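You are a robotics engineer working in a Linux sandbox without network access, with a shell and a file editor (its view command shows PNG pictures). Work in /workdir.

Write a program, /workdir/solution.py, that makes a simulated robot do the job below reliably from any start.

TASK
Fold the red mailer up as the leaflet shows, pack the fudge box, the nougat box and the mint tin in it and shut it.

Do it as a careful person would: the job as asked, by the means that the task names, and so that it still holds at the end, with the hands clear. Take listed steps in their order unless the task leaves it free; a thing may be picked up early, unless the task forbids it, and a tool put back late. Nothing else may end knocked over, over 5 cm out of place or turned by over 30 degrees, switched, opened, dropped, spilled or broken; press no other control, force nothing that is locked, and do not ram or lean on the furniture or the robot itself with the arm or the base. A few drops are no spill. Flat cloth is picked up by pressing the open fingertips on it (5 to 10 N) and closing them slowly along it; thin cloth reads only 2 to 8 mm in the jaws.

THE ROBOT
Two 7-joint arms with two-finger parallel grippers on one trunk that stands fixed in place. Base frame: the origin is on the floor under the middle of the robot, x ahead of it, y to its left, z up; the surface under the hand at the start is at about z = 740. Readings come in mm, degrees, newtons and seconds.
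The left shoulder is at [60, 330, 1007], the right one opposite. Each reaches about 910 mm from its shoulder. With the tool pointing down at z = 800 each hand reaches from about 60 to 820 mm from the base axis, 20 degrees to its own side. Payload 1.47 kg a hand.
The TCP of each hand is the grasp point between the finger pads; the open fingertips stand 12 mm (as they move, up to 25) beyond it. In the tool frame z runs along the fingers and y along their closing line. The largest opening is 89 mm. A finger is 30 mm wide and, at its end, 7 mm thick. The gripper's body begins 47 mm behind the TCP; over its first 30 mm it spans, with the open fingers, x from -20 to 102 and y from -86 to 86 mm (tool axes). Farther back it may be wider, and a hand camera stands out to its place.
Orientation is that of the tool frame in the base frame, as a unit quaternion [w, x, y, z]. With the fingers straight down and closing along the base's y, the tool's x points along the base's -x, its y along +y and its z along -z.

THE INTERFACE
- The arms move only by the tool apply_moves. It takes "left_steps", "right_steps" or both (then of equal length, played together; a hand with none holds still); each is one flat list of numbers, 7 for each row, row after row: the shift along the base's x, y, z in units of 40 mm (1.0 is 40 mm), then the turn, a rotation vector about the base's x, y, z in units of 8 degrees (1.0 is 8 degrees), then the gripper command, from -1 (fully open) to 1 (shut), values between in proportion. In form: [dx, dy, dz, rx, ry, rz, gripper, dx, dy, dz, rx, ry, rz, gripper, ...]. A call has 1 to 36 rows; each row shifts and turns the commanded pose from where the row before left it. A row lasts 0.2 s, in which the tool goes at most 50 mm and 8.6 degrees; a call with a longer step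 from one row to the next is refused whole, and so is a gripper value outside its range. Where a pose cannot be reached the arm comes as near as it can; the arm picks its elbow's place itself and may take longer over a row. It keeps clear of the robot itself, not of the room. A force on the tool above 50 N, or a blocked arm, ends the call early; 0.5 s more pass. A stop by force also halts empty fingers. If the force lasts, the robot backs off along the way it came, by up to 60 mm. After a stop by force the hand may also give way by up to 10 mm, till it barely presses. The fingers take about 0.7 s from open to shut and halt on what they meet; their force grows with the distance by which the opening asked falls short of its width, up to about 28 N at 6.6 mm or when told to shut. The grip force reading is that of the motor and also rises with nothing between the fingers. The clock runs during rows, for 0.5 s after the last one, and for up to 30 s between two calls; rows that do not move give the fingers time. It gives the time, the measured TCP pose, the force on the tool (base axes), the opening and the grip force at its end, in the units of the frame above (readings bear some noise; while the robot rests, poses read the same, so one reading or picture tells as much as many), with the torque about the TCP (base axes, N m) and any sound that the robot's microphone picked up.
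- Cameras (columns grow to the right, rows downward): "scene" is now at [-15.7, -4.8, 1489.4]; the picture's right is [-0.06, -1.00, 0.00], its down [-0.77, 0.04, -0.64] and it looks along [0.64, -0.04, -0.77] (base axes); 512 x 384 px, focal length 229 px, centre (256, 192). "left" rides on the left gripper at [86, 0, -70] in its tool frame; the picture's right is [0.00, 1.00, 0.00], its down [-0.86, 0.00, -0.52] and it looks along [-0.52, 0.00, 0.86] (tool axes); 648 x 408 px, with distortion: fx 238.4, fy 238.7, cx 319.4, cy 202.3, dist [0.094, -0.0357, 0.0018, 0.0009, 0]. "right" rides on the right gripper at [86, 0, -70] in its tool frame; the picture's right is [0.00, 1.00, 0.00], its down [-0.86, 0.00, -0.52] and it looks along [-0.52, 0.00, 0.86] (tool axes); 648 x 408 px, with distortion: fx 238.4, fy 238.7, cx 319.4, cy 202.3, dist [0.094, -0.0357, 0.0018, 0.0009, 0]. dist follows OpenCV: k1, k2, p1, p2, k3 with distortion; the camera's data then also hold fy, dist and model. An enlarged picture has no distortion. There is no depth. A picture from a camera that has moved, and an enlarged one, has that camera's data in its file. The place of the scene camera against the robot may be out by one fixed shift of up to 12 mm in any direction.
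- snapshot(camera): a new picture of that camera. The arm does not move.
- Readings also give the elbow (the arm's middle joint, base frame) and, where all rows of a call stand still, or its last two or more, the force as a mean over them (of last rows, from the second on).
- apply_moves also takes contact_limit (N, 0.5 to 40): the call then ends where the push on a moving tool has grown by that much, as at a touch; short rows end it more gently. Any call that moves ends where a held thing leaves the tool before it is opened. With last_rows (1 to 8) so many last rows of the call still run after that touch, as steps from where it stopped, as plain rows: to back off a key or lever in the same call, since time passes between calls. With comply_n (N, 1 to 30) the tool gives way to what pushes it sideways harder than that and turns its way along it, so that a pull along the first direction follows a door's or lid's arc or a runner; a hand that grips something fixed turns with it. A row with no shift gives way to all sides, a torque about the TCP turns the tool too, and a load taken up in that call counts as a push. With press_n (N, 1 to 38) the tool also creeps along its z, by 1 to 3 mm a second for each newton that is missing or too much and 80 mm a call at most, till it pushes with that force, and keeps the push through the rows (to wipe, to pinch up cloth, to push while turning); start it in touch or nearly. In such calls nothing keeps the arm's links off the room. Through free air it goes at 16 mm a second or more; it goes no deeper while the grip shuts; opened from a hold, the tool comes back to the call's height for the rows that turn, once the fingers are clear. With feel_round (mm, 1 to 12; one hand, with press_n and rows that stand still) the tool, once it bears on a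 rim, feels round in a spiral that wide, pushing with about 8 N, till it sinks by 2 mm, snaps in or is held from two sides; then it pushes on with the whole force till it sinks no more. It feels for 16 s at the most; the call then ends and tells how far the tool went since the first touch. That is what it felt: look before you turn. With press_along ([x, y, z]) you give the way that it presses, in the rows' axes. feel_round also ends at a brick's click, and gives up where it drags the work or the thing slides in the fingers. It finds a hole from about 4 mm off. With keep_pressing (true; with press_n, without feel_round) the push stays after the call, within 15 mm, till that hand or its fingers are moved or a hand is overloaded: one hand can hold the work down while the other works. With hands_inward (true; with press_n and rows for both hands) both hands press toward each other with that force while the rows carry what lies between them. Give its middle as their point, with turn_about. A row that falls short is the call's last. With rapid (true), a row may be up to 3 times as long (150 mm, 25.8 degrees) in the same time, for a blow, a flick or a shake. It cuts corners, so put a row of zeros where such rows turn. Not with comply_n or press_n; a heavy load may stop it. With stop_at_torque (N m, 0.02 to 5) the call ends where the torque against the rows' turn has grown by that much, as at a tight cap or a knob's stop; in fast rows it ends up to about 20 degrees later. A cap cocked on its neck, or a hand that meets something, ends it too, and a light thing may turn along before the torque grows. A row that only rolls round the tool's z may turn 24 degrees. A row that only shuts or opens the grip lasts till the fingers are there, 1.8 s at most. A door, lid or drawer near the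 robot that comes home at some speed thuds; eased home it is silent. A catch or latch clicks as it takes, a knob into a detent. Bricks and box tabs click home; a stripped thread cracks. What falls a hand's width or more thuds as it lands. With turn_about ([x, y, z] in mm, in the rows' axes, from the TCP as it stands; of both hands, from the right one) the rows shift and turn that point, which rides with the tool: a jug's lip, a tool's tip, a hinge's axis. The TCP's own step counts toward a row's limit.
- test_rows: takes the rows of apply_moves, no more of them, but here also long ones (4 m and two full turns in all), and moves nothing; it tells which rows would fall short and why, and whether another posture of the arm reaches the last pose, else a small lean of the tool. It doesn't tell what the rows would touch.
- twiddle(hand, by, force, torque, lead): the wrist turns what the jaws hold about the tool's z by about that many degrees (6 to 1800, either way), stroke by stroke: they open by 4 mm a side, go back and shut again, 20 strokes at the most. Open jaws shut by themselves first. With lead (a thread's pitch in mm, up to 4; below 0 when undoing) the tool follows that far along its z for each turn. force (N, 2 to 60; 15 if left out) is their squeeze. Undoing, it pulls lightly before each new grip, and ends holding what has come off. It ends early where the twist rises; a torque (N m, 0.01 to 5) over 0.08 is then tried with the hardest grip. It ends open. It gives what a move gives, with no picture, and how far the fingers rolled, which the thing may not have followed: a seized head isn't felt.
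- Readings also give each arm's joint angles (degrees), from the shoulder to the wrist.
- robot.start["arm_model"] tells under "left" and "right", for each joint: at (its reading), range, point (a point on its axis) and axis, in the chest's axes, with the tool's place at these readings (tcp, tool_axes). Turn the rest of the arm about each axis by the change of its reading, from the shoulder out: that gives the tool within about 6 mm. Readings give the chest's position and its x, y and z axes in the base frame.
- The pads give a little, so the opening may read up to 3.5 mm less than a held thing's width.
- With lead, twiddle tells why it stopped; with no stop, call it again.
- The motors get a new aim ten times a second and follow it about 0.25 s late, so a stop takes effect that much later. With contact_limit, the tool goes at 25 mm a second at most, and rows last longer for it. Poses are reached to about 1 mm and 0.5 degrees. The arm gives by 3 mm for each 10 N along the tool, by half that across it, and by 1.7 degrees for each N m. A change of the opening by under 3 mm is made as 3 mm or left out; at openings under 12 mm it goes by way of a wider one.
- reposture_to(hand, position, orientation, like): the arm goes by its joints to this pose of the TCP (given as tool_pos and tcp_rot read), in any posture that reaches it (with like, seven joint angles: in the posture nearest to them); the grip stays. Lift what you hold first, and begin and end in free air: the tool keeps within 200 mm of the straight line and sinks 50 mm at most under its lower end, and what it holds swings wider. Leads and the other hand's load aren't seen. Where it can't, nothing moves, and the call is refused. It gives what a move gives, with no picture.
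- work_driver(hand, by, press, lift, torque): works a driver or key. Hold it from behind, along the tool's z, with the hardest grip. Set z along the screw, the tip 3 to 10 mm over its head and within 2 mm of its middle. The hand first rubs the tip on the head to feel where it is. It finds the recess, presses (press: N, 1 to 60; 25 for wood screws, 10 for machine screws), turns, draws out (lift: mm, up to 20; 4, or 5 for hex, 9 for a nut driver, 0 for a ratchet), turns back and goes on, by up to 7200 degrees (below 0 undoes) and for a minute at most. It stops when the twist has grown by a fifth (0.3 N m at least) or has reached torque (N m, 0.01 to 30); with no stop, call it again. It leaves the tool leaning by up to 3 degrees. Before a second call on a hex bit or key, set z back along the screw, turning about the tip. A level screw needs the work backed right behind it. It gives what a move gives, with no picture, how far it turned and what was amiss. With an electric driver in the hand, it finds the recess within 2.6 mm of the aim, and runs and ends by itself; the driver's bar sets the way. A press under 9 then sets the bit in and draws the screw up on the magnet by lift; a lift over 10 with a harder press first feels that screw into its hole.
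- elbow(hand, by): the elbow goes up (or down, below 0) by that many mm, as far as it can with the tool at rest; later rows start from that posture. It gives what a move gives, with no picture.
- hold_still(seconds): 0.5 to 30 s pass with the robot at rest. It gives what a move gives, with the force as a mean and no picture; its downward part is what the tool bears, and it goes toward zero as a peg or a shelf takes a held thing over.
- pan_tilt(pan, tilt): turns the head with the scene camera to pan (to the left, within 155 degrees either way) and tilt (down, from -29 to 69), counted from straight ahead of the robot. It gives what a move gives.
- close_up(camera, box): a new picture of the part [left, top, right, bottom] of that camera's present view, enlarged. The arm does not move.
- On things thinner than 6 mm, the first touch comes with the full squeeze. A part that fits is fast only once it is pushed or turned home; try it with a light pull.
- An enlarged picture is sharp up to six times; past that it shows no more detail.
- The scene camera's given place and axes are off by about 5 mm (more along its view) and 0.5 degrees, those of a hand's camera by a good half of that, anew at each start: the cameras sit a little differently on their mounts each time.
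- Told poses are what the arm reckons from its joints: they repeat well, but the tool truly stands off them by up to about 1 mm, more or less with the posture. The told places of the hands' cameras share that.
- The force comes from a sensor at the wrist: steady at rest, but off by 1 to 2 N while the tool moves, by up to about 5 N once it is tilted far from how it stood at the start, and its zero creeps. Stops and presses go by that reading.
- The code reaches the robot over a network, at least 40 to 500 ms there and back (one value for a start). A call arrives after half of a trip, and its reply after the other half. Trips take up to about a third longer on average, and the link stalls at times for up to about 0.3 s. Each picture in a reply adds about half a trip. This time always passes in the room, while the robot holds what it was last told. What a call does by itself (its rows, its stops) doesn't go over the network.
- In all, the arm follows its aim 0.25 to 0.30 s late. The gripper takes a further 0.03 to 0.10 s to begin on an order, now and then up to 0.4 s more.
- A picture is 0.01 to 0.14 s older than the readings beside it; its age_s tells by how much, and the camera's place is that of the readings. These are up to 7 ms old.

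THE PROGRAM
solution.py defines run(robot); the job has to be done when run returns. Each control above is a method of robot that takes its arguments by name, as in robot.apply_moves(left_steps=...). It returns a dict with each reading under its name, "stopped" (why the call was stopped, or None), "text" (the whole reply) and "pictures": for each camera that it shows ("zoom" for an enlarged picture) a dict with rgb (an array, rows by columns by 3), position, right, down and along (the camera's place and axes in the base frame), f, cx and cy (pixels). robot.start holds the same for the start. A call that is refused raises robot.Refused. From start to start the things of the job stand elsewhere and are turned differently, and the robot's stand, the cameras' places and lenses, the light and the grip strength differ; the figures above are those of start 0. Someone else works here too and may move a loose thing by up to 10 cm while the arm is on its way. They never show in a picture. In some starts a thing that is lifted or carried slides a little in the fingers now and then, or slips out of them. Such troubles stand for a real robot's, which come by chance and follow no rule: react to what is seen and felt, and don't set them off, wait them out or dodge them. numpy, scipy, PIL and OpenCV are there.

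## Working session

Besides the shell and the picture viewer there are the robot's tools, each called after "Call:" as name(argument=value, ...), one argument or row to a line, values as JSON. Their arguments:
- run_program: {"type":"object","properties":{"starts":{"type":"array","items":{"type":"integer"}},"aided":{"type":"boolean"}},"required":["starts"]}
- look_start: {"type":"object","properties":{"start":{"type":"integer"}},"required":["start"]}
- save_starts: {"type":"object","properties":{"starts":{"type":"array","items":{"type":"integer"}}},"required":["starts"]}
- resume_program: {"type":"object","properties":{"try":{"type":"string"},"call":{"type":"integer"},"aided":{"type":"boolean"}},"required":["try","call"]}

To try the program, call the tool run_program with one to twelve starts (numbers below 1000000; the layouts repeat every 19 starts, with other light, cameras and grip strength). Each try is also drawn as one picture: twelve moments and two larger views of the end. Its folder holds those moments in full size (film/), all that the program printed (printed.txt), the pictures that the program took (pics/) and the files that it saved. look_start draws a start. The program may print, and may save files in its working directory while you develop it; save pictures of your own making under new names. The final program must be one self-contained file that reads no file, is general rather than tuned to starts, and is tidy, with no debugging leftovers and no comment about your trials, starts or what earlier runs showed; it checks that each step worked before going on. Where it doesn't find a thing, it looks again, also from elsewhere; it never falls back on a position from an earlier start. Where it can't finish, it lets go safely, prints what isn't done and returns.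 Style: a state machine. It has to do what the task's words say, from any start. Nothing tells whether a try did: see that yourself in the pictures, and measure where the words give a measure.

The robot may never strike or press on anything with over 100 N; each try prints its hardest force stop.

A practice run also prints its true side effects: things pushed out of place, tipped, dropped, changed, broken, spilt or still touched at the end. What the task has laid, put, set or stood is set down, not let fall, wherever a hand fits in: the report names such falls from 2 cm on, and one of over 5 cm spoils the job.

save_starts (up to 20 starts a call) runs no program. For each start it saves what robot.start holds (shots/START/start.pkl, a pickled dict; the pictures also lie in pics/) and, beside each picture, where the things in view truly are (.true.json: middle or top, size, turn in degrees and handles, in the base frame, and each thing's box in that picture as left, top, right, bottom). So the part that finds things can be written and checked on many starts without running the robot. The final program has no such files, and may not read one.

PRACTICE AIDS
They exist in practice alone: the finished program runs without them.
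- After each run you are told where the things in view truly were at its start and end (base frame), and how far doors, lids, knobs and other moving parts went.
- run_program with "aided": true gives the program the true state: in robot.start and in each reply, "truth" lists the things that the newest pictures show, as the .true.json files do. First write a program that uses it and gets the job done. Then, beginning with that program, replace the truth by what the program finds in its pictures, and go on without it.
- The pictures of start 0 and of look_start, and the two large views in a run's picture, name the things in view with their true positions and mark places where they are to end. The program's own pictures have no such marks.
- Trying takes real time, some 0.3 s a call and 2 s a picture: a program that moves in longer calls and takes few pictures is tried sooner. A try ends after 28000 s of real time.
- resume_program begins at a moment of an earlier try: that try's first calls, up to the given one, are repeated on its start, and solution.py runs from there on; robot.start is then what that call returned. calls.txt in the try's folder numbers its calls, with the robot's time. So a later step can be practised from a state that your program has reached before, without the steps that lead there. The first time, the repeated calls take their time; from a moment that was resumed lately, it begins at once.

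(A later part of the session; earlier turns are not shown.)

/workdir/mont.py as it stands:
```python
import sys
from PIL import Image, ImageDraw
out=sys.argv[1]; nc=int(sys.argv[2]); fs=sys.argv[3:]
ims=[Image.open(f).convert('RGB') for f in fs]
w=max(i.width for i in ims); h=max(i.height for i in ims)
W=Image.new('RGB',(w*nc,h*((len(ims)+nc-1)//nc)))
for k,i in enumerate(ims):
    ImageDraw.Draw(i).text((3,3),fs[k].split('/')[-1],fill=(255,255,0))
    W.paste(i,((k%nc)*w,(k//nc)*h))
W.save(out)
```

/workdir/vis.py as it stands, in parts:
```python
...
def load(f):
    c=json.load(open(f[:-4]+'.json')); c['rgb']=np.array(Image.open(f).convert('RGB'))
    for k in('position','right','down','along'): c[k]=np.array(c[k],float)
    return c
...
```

View /workdir/pics/m.png

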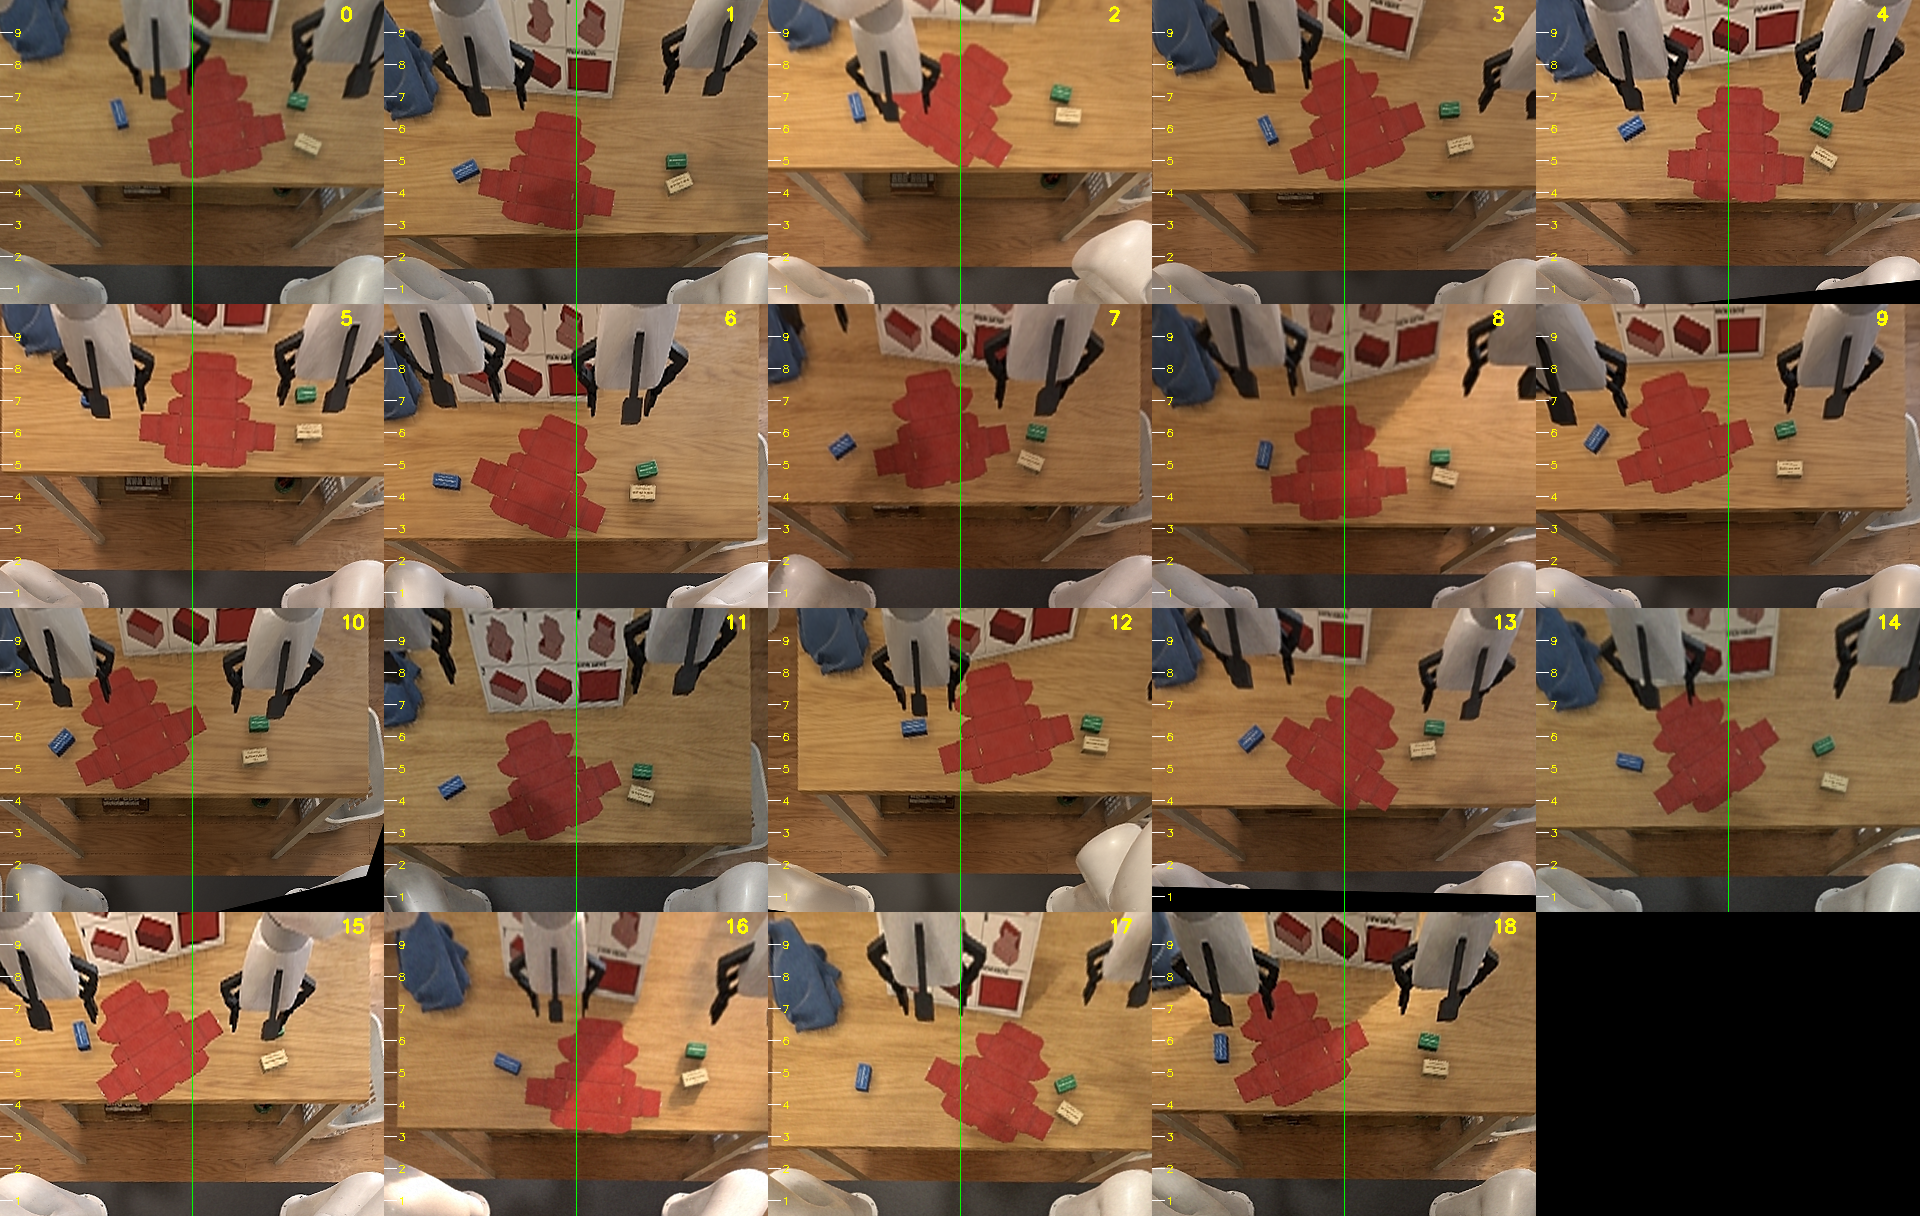

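```bash
cd /workdir && cat dev.py && cat e1.py && ls runs && cat last.sh vis.py
```

```text
import numpy as np, cv2, json
from scipy.spatial.transform import Rotation as Rot
HANDS=('left','right')
def q2R(q): return Rot.from_quat([q[1],q[2],q[3],q[0]]).as_matrix()
def R2q(R):
    q=Rot.from_matrix(R).as_quat(); return [float(q[3]),float(q[0]),float(q[1]),float(q[2])]
def rot(ax,d):
    ax=np.array({'x':[1,0,0],'y':[0,1,0],'z':[0,0,1]}[ax] if isinstance(ax,str) else ax,float)
    return Rot.from_rotvec(ax/np.linalg.norm(ax)*np.radians(d)).as_matrix()
def tool(az,lx=0,ly=0):
    """camera at azimuth az; wrist leaning toward +X by lx, +Y by ly"""
    return rot('y',lx)@rot('x',-ly)@rot('z',az)@np.diag([1.,-1,-1])
def tipz(op): return np.sqrt(55**2-(op/2-8.9)**2)-30.04
def sd(a): return np.sin(np.radians(a))
def cd(a): return np.cos(np.radians(a))
np.set_printoptions(suppress=True)
def log(*a):
    open('log.txt','a').write(' '.join(str(np.round(x,1)) if isinstance(x,(np.ndarray,float)) else str(x) for x in a)+'\n')
class Bot:
    def __init__(s,robot):
        s.r=robot; s.last=robot.start if 'left_tool_pos' in robot.start else robot.hold_still(seconds=.5)
        s.p={};s.R={};s.op={}
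        s.sync()
        s.op={h:s.last[h+'_opening'] for h in HANDS}
        s.T={}; s.o=np.array([0,0,740.]); s.M=np.eye(3); s.n=0
        s.truth(robot.start)
    def sync(s,hs=HANDS):
        for h in hs: s.p[h]=np.array(s.last[h+'_tool_pos']); s.R[h]=q2R(s.last[h+'_tcp_rot'])
    def truth(s,r):
        s.new={}
        for t in r.get('truth') or []: s.T[t['name']]=t; s.new[t['name']]=t
    def frame(s):
        t=s.T['red mailer']; s.o=np.array(t['centre'][:2]+[740.]); s.M=rot('z',t['yaw']+90)
    def W(s,pose):
        p,R,op=pose[:3]; R=s.M@R
        off=np.array([0,0,tipz(op)])+(np.array(pose[3]) if len(pose)>3 else 0)
        return s.o+s.M@np.array(p,float)-R@off,R,op
    def tip(s,h):
        R=q2R(s.last[h+'_tcp_rot'])
        return s.M.T@(np.array(s.last[h+'_tool_pos'])+R[:,2]*tipz(s.last[h+'_opening'])-s.o)
    def F(s,h): return s.M.T@np.array(s.last[h+'_ft_force'])
    def go(s,left=None,right=None,v=30,w=8,tag='',**kw):
        paths={h:([p] if isinstance(p,tuple) else p) for h,p in(('left',left),('right',right)) if p is not None}
        K=max(len(p) for p in paths.values())
        rows={h:[] for h in paths}
        for k in range(K):
            tg={h:s.W(p[min(k,len(p)-1)]) for h,p in paths.items()}
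            n=1
            for h,(p,R,op) in tg.items():
                n=max(n,int(np.ceil(np.linalg.norm(p-s.p[h])/v)),int(np.ceil(np.degrees(Rot.from_matrix(R@s.R[h].T).magnitude())/w)))
            for h,(p,R,op) in tg.items():
                d=(p-s.p[h])/n/40; om=np.degrees(Rot.from_matrix(R@s.R[h].T).as_rotvec())/n/8
                for i in range(n):
                    o=s.op[h]+(op-s.op[h])*(i+1)/n
                    rows[h].append([*d,*om,float(np.clip(1-2*o/88.9,-1,1))])
                s.p[h]=p; s.R[h]=R; s.op[h]=op
        N=len(next(iter(rows.values())))
        for i in range(0,N,36):
            s.last=s.r.apply_moves(**{h+'_steps':[float(x) for r in rows[h][i:i+36] for x in r] for h in rows},**kw); s.n+=1
            s.report(tag)
            if s.last['stopped'] or 'out of reach' in s.last['text'] or 'press_n' in kw:
                if 'contact_limit' not in kw: log('!!',tag,[l[:220] for l in s.last['text'].split('\n') if 'stopped' in l or 'reach' in l])
                s.sync(rows.keys()); break
        return s.last
    def report(s,tag):
        ex=[l for l in s.last['text'].split('\n') if not l.startswith(('left_','right_','clock','chest','head','left joints','right joints'))]
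        log(f'#{s.n}',tag,'L',s.tip('left'),s.F('left'),s.last['left_opening'],'R',s.tip('right'),s.F('right'),s.last['right_opening'],*[e[:200] for e in ex])
    def jump(s,h,pose,like=None):
        p,R,op=s.W(pose); k={'like':like} if like else {}
        s.last=s.r.reposture_to(hand=h,position=[float(x) for x in p],orientation=R2q(R),**k); s.n+=1; s.sync([h]); s.report('jump'); log('   q',s.last[h+'_joint angles'])
    def look(s,size=170,cam='scene',at=(30,0,30)):
        c=s.r.start['pictures'].get('scene') if s.r.start.get('pictures') else None
        if c is not None: s.cam=c
        if not hasattr(s,'cam'): s.cam=s.r.snapshot(camera='scene')['pictures']['scene']; s.n+=1
        c=s.cam
        if cam=='scene':
            d=s.o+s.M@np.array(at)-c['position']; z=d@c['along']; u=c['f']*d@c['right']/z+c['cx']; v=c['f']*d@c['down']/z+c['cy']; k=size*c['f']/z
            r=s.r.close_up(camera='scene',box=[int(u-k),int(v-k*.75),int(u+k),int(v+k*.75)])
        else: r=s.r.snapshot(camera=cam)
        s.n+=1; s.truth(r)
        t=s.new.get('red mailer',{})
        log(f'#{s.n}   truth',t.get('centre'),t.get('yaw'),t.get('tilt'),{''.join(w[0] for w in n.split()[2:]) if n!='red mailer lid' else 'lid':t['now'] for n,t in s.new.items() if 'now' in t and abs(t['now'])>.5})
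    def at(s,h,off=(0,0,0)):
        return s.tip(h)+s.M.T@q2R(s.last[h+'_tcp_rot'])@np.array(off)
def run(robot):
    b=Bot(robot); b.truth(robot.snapshot(camera='left')); b.frame()
    RL=tool(0,25,0); oL=(15,0,0); RR=tool(-90,-25,0)
    b.report=lambda t:0
    Y=-20; off=(0,10,0); op=20
    b.go(left=((10,25,35),RL,70,oL)); b.sync()
    RL=tool(0,30,0)
    b.go(left=((30,-5,15),RL,70,oL))
    b.go(left=((30-3,-5,-8),RL,70,oL),v=3); log(b.at('left',oL),b.F('left'))
    def P(a,r=44): return ((-46.5-r*cd(a)-1.3*sd(a),Y,1.3+r*sd(a)-1.3*cd(a)),RR,op,off)
    def st(a):
        p=b.at('right',off); F=b.F('right'); log('a',a,F,'tq',np.round(((p[0]+46.5)*F[2]-(p[2]-1.3)*F[0]))); 
    for n in (0,1,1,2,4,8):
        b.go(right=[P(a) for a in (60,80,100,120,137)],v=4); b.look(cam='left')
        for k in range(n): b.last=robot.hold_still(seconds=30)
        st(n)
        b.go(right=[P(a) for a in (120,100,80,60)],v=4); b.look(cam='left')
    for k in range(4): b.last=robot.hold_still(seconds=30)
    b.look(cam='left')
002_start5
003_start5
004_start5
005_start4
006_start4
007_start7
008_start7
009_start7
010_start7
011_start7
012_start7
013_start7
014_start4
015_start4
016_start4
d=$(ls -d runs/* | tail -1); cat $d/log.txt | tr -s ' '; tail -5 $d/printed.txt
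fs=$(ls $d/pics/*.png | grep -v '/000_' | tail -${2:-12}); [ -n "$fs" ] && python3 mont.py pics/m.png ${1:-3} $fs
import json,numpy as np,cv2
from PIL import Image
def load(f):
    c=json.load(open(f[:-4]+'.json')); c['rgb']=np.array(Image.open(f).convert('RGB'))
    for k in('position','right','down','along'): c[k]=np.array(c[k],float)
    return c
def proj(c,P):
    d=P-c['position']; z=d@c['along']; x=d@c['right']/z; y=d@c['down']/z
    if 'dist' in c:
        k1,k2,p1,p2,k3=c['dist']; r2=x*x+y*y; k=1+k1*r2+k2*r2*r2+k3*r2**3
        x,y=x*k+2*p1*x*y+p2*(r2+2*x*x), y*k+p1*(r2+2*y*y)+2*p2*x*y
        x=np.where(r2>3,1e3,x)
    return np.stack([c['f']*x+c['cx'],c.get('fy',c['f'])*y+c['cy']],-1)
def rect(c,o,th,z=743,xr=(-130,270),yr=(-230,230),s=3):
    X,Y=np.meshgrid(np.arange(xr[1],xr[0],-1/s),np.arange(yr[1],yr[0],-1/s),indexing='ij')
    t=np.radians(th)
    P=np.stack([o[0]+X*np.cos(t)-Y*np.sin(t),o[1]+X*np.sin(t)+Y*np.cos(t),X*0+z],-1)
    uv=proj(c,P).astype(np.float32)-0.5
    return cv2.remap(c['rgb'],uv[...,0],uv[...,1],cv2.INTER_CUBIC)
```

View /workdir/start0/pics/000_scene.png

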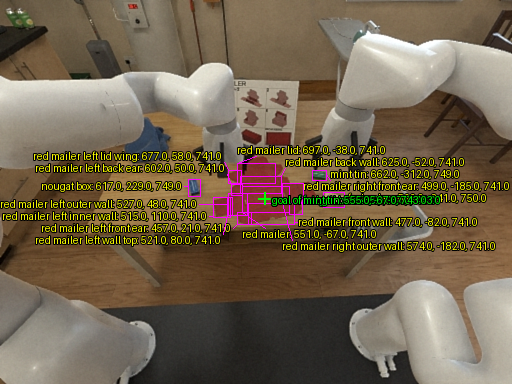

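```bash
cd /workdir && ls runs/002_start5/pics runs/003_start5/pics runs/014_start4/pics runs/014_start4 pics; cat runs/014_start4/calls.txt | cut -c1-150; python3 -c "
import pickle,json
d=pickle.load(open('shots/0/start.pkl','rb'))
print(d.keys()); print(json.dumps(d['arm_model'])[:3000])
"; cat shots/0/pics/*left*.true.json | head -c 5000
```

```text
pics:
all_scene.png
m.png
r.png

runs/002_start5/pics:
000_left.json
000_left.png
000_right.json
000_right.png
000_scene.json
000_scene.png
001_zoom.json
001_zoom.png
002_zoom.json
002_zoom.png
003_zoom.json
003_zoom.png
004_zoom.json
004_zoom.png
005_zoom.json
005_zoom.png
006_zoom.json
006_zoom.png

runs/003_start5/pics:
000_left.json
000_left.png
000_right.json
000_right.png
000_scene.json
000_scene.png
002_right.json
002_right.png
003_zoom.json
003_zoom.png
004_zoom.json
004_zoom.png
005_zoom.json
005_zoom.png
008_right.json
008_right.png
009_zoom.json
009_zoom.png

runs/014_start4:
calls.txt
film
film.png
log.txt
pics
printed.txt
solution.py

runs/014_start4/pics:
000_left.json
000_left.png
000_right.json
000_right.png
000_scene.json
000_scene.png
008_left.json
008_left.png
014_left.json
014_left.png
016_left.json
016_left.png
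019_left.json
019_left.png
021_left.json
021_left.png
024_left.json
024_left.png
026_left.json
026_left.png
028_left.json
028_left.png
030_left.json
030_left.png
033_left.json
033_left.png
035_left.json
035_left.png
037_left.json
037_left.png
039_left.json
039_left.png
042_left.json
042_left.png
044_left.json
044_left.png
047_left.json
047_left.png
049_left.json
049_left.png
051_left.json
051_left.png
053_left.json
053_left.png
056_left.json
056_left.png
1 4.4 s reposture_to
2 10.9 s reposture_to
3 12.5 s apply_moves
4 14.1 s apply_moves
5 16.9 s apply_moves
6 16.9 s snapshot
7 19.4 s apply_moves
8 22.3 s apply_moves
9 23.7 s apply_moves
10 24.9 s apply_moves
11 25.0 s snapshot
12 26.2 s apply_moves
13 26.2 s snapshot
14 27.4 s apply_moves
15 27.5 s snapshot
16 29.3 s apply_moves
17 29.4 s snapshot
18 32.6 s apply_moves
19 32.7 s snapshot
20 34.1 s apply_moves
21 34.1 s snapshot
22 35.5 s apply_moves
23 35.6 s snapshot
24 37.0 s apply_moves
25 37.1 s snapshot
26 41.3 s apply_moves
27 41.4 s snapshot
28 42.8 s apply_moves
29 42.8 s snapshot
30 44.3 s apply_moves
31 44.3 s snapshot
32 45.7 s apply_moves
33 45.8 s snapshot
34 47.2 s apply_moves
35 47.2 s snapshot
36 52.1 s apply_moves
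37 52.1 s snapshot
38 53.5 s apply_moves
39 53.6 s snapshot
40 55.0 s apply_moves
41 55.1 s snapshot
42 56.5 s apply_moves
43 56.5 s snapshot
44 57.9 s apply_moves
45 58.0 s snapshot
46 59.4 s apply_moves
47 59.5 s snapshot
dict_keys(['stopped', 'text', 'clock', 'left_tool_pos', 'left_tcp_rot', 'left_ft_force', 'left_moment', 'left_opening', 'left_grasp_force', 'left_joint angles', 'left_elbow', 'right_tool_pos', 'right_tcp_rot', 'right_ft_force', 'right_moment', 'right_opening', 'right_grasp_force', 'right_joint angles', 'right_elbow', 'chest position', 'chest axes', 'head pan, tilt', 'pictures', 'arm_model'])
{"left": {"at": [29.01, 0.65, 4.97, 109.29, -0.1, 70.04, -145.88], "range": [[-175.0, 175.0], [-116.0, 118.0], [-175.0, 175.0], [-3.0, 181.0], [-175.0, 175.0], [-95.0, 178.0], [-175.0, 175.0]], "point": [[60.0, 330.0, 0.0], [60.0, 330.0, 0.0], [62.9, 328.4, 293.0], [106.4, 299.1, 292.4], [395.4, 104.3, 248.4], [395.4, 104.3, 248.4], [458.4, 61.9, 151.5]], "axis": [[0.0, 0.0, -1.0], [0.4849, 0.8746, 0.0], [-0.0099, 0.0055, -0.9999], [0.5588, 0.8293, -0.001], [-0.7794, 0.5256, 0.341], [0.5593, 0.829, 0.0007], [-0.0007, -0.0004, 1.0]], "slides": [false, false, false, false, false, false, false], "tcp": [458.5, 61.9, 1.7], "tool_axes": [[-1.0, -0.0019, -0.0007], [-0.0019, 1.0, 0.0004], [0.0007, 0.0004, -1.0]]}, "right": {"at": [77.65, -35.6, -44.14, 120.87, -24.08, 86.56, -139.27], "range": [[-175.0, 175.0], [-116.0, 118.0], [-175.0, 175.0], [-3.0, 181.0], [-175.0, 175.0], [-95.0, 178.0], [-175.0, 175.0]], "point": [[60.0, -330.0, 0.0], [60.0, -330.0, 0.0], [23.5, -496.6, 238.2], [65.8, -474.5, 260.2], [348.1, -271.9, 310.8], [348.1, -271.9, 310.8], [405.8, -222.2, 213.9]], "axis": [[0.0, 0.0, 1.0], [-0.9769, 0.2138, 0.0], [-0.1245, -0.5687, 0.8131], [-0.58, 0.7066, 0.4054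], [0.7549, 0.6532, -0.0586], [-0.6545, 0.7561, -0.0021], [0.0024, -0.0007, -1.0]], "slides": [false, false, false, false, false, false, false], "tcp": [406.1, -222.3, 64.1], "tool_axes": [[-1.0, -0.0026, -0.0024], [-0.0026, 1.0, -0.0007], [0.0024, -0.0007, -1.0]]}}
{"time_s": 0.0, "things": [{"name": "red mailer", "centre": [551.0, -67.0, 741.0], "size": [176.0, 93.0, 3.0], "yaw": -79.0, "tilt": 0, "foot_top_z": [740.0, 743.0], "box": [169, 147, 300, 221]}, {"name": "fudge box", "centre": [526.0, -341.0, 750.0], "size": [74.0, 40.0, 20.0], "yaw": -114.0, "tilt": 0, "foot_top_z": [740.0, 760.0], "box": [0, 150, 75, 198]}, {"name": "red mailer inside", "top": [555.0, -67.0, 743.0], "size": [132.0, 66.0], "yaw": -79.0}, {"name": "nougat box", "centre": [617.0, 229.0, 749.0], "size": [76.0, 36.0, 19.0], "yaw": -164.0, "tilt": 0, "foot_top_z": [740.0, 759.0], "box": [405, 201, 434, 247]}, {"name": "mint tin", "centre": [662.0, -312.0, 749.0], "size": [60.0, 40.0, 18.0], "yaw": -104.0, "tilt": 0, "foot_top_z": [740.0, 758.0], "box": [78, 232, 127, 260]}, {"name": "red mailer left front ear", "centre": [457.0, 21.0, 741.0], "handles": [[458.0, 36.0, 741.0]], "moves": "turns", "axis": [0.98, 0.2, 0.0], "pivot": [459.0, 1.0, 741.0], "now": -0.0, "shut_open": [90.0, 0.0], "box": [270, 107, 310, 147]}, {"name": "red mailer left wall top", "centre": [521.0, 80.0, 741.0], "moves": "turns", "axis": [0.98, 0.2, 0.0], "pivot": [522.0, 76.0, 741.0], "now": -0.0, "shut_open": [90.0, 0.0], "box": [324, 142, 338, 196]}, {"name": "red mailer left outer wall", "centre": [527.0, 48.0, 741.0], "moves": "turns", "axis": [0.98, 0.2, 0.0], "pivot": [533.0, 19.0, 741.0], "now": -0.0, "shut_open": [90.0, 0.0], "box": [284, 140, 335, 203]}, {"name": "red mailer left inner wall", "centre": [515.0, 110.0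, 741.0], "handles": [[510.0, 131.0, 741.0]], "moves": "turns", "axis": [0.98, 0.2, 0.0], "pivot": [520.0, 83.0, 741.0], "now": -0.0, "shut_open": [90.0, 0.0], "box": [328, 135, 373, 195]}, {"name": "red mailer left back ear", "centre": [602.0, 50.0, 741.0], "handles": [[596.0, 64.0, 741.0]], "moves": "turns", "axis": [0.98, 0.2, 0.0], "pivot": [608.0, 31.0, 741.0], "now": 0.0, "shut_open": [90.0, 0.0], "box": [298, 201, 328, 229]}, {"name": "red mailer front wall", "centre": [477.0, -82.0, 741.0], "moves": "turns", "axis": [-0.2, 0.98, 0.0], "pivot": [505.0, -77.0, 741.0], "now": 0.0, "shut_open": [90.0, 0.0], "box": [147, 104, 282, 171]}, {"name": "red mailer back wall", "centre": [625.0, -52.0, 741.0], "moves": "turns", "axis": [0.2, -0.98, 0.0], "pivot": [596.0, -58.0, 741.0], "now": -0.0, "shut_open": [90.0, 0.0], "box": [200, 203, 306, 246]}, {"name": "red mailer right front ear", "centre": [499.0, -185.0, 741.0], "handles": [[506.0, -198.0, 741.0]], "moves": "turns", "axis": [-0.98, -0.2, 0.0], "pivot": [493.0, -166.0, 741.0], "now": -0.0, "shut_open": [90.0, 0.0], "box": [127, 132, 170, 173]}, {"name": "red mailer left lid wing", "centre": [677.0, 58.0, 741.0], "handles": [[682.0, 80.0, 741.0]], "moves": "turns", "axis": [0.98, 0.2, 0.0], "pivot": [680.0, 38.0, 741.0], "now": 0.0, "shut_open": [90.0, 0.0], "box": [302, 232, 335, 264]}, {"name": "red mailer lid", "centre": [697.0, -38.0, 741.0], "moves": "turns", "axis": [0.2, -0.98, 0.0], "pivot": [653.0, -46.0, 741.0], "now": -0.0, "shut_open": [90.0, 0.0], "box": [219, 232, 313, 280]}, {"name": "red mailer right outer wall", "centre": [574.0, -182.0, 741.0], "moves": "turns", "axis": [-0.98, -0.2, 0.0], "pivot": [568.0, -154.0, 741.0], "now": -0.0, "shut_open": [90.0, 0.0], "box": [131, 170, 198, 227]}]}
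```

```bash
cd /workdir && python3 mont.py pics/m.png 3 runs/002_start5/pics/00[1-6]_zoom.png; cat runs/014_start4/solution.py | sed -n '/^def run/,$p'; cat runs/014_start4/log.txt | cut -c1-200 | head -40
```

```text
def run(robot):
    b=Bot(robot); b.frame()
    RL=tool(0,25,0); oL=(15,0,0); RR=tool(-90,-35,0)
    b.jump('left',((20,0,150),RL,89),like=[30,27,-13,93,30,74,19])
    b.jump('right',((-150,-40,150),RR,89),like=[46,8,-3,116,0,56,121])
    b.report=lambda t:0
    Y=-30; off=(0,10,0); op=20
    b.go(left=((10,25,15),RL,70,oL),right=((-160,Y,20),RR,op,off))
    b.go(left=((10,25,0),RL,70,oL),v=3); log(b.at('left',oL),b.F('left'))
    b.go(left=((-20,25,0),RL,70,oL),v=3); log(b.at('left',oL),b.F('left'))
    b.look(cam='left'); b.frame()
    b.go(left=((10-4,25,-7),RL,70,oL),right=((-130,Y,-5),RR,op,off),v=3); log(b.at('left',oL),b.F('left'))
    b.go(right=((-96,Y,-7),RR,op,off),v=3); log(b.F('right'))
    def P(a,r=44): return ((-46.5-r*cd(a)-1.3*sd(a),Y,1.3+r*sd(a)-1.3*cd(a)),RR,op,off)
    b.go(right=P(5,50),v=3)
    for a in (10,20,30,10,60,45,30,15,90,75,60,45,30,120,105,90,75,60,45):
        b.go(right=P(a),v=3); p=b.at('right',off); F=b.F('right'); log('a',a,p,F,'tq',np.round(((p[0]+46.5)*F[2]-(p[2]-1.3)*F[0]))); 
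        b.look(cam='left')
#1 jump L [ 19.9  -0.1 150.4] [0.1 0.1 0.3] 88.7 R [ -37.4 -168.3  286.1] [ 0.  -0.3  0.2] 88.7
   q [29.3, 40.1, 7.5, 70.4, 8.4, 90.8, 31.5]
#2 jump L [ 19.8  -0.  150.5] [-0.   0.2  0.2] 88.7 R [-149.9  -40.5  149.7] [-0.1 -0.1 -0.1] 88.7
   q [9.9, -36.8, 53.8, 161.1, -5.4, 26.3, 159.3]
[10.8 24.1  3.1] [-2.   1.4  7.9]
[-15.9  23.8   3.3] [2.4 0.6 7.9]
#6   truth [444.0, -28.0, 741.0] -92.0 0 {}
[ 7.7 24.6  2.6] [-5.8  5.7 22.2]
[-2.  -0.8 -0.8]
a 10 [-93.6 -31.8   5.3] [-6.4 -2.7 -2.2] tq 129.0
#11   truth [448.0, -29.0, 741.0] -91.0 0 {'fw': 10.9}
a 20 [-91.5 -31.8  13. ] [-6.5 -3.  -2.5] tq 189.0
#13   truth [449.0, -29.0, 741.0] -91.0 0 {'fw': 18.7}
a 30 [-88.4 -31.5  20. ] [-6.4 -3.1 -1.8] tq 195.0
#15   truth [449.0, -29.0, 741.0] -91.0 0 {'fw': 26.3}
a 10 [-91.5 -30.    7.7] [-2.8 -1.2 -0.9] tq 58.0
#17   truth [449.0, -29.0, 741.0] -91.0 0 {'fw': 15.3}
a 60 [-70.5 -30.4  37. ] [-2.   1.1 -3.8] tq 164.0
#19   truth [450.0, -30.0, 741.0] -90.0 0 {'fw': 50.9}
a 45 [-79.1 -30.5  30.7] [-0.4  0.1 -1.7] tq 67.0
#21   truth [450.0, -30.0, 741.0] -90.0 0 {'fw': 40.5}
a 30 [-85.6 -30.8  21.4] [-0.6 -0.  -0.3] tq 24.0
#23   truth [450.0, -30.0, 741.0] -90.0 0 {'fw': 29.3}
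a 15 [-89.7 -30.3  10.9] [-0.2 -0.4 -0.2] tq 10.0
#25   truth [450.0, -30.0, 741.0] -90.0 0 {'fw': 23.0}
a 90 [-49.9 -31.5  43.4] [-3.5 -0.3 -3.6] tq 159.0
#27   truth [451.0, -31.0, 741.0] -90.0 0 {'fw': 75.5}
a 75 [-59.8 -30.4  43.4] [-1.3  0.8 -2.3] tq 86.0
#29   truth [451.0, -31.0, 741.0] -90.0 0 {'fw': 64.5}
a 60 [-70.2 -31.1  38.4] [-0.5 -0.7 -0.9] tq 39.0
#31   truth [451.0, -31.0, 741.0] -90.0 0 {'fw': 51.6}
a 45 [-78.7 -31.   31.2] [ 0.  -0.4 -0.3] tq 9.0
#33   truth [451.0, -31.0, 741.0] -90.0 0 {'fw': 40.7}
a 30 [-85.  -30.8  21.7] [ 0.1 -0.4  0.1] tq -6.0
#35   truth [451.0, -31.0, 741.0] -90.0 0 {'fw': 36.5}
a 120 [-28.5 -30.8  40.2] [-3.7 -0.6 -1.6] tq 114.0
#37   truth [453.0, -32.0, 741.0] -88.0 0 {'fw': 101.9}
a 105 [-38.4 -31.1  44.1] [-2.  -1.6 -0.9] tq 80.0
#39   truth [453.0, -32.0, 741.0] -88.0 0 {'fw': 87.8}
a 90 [-50.  -30.8  46.1] [-1.8 -0.9  0.2] tq 79.0
```

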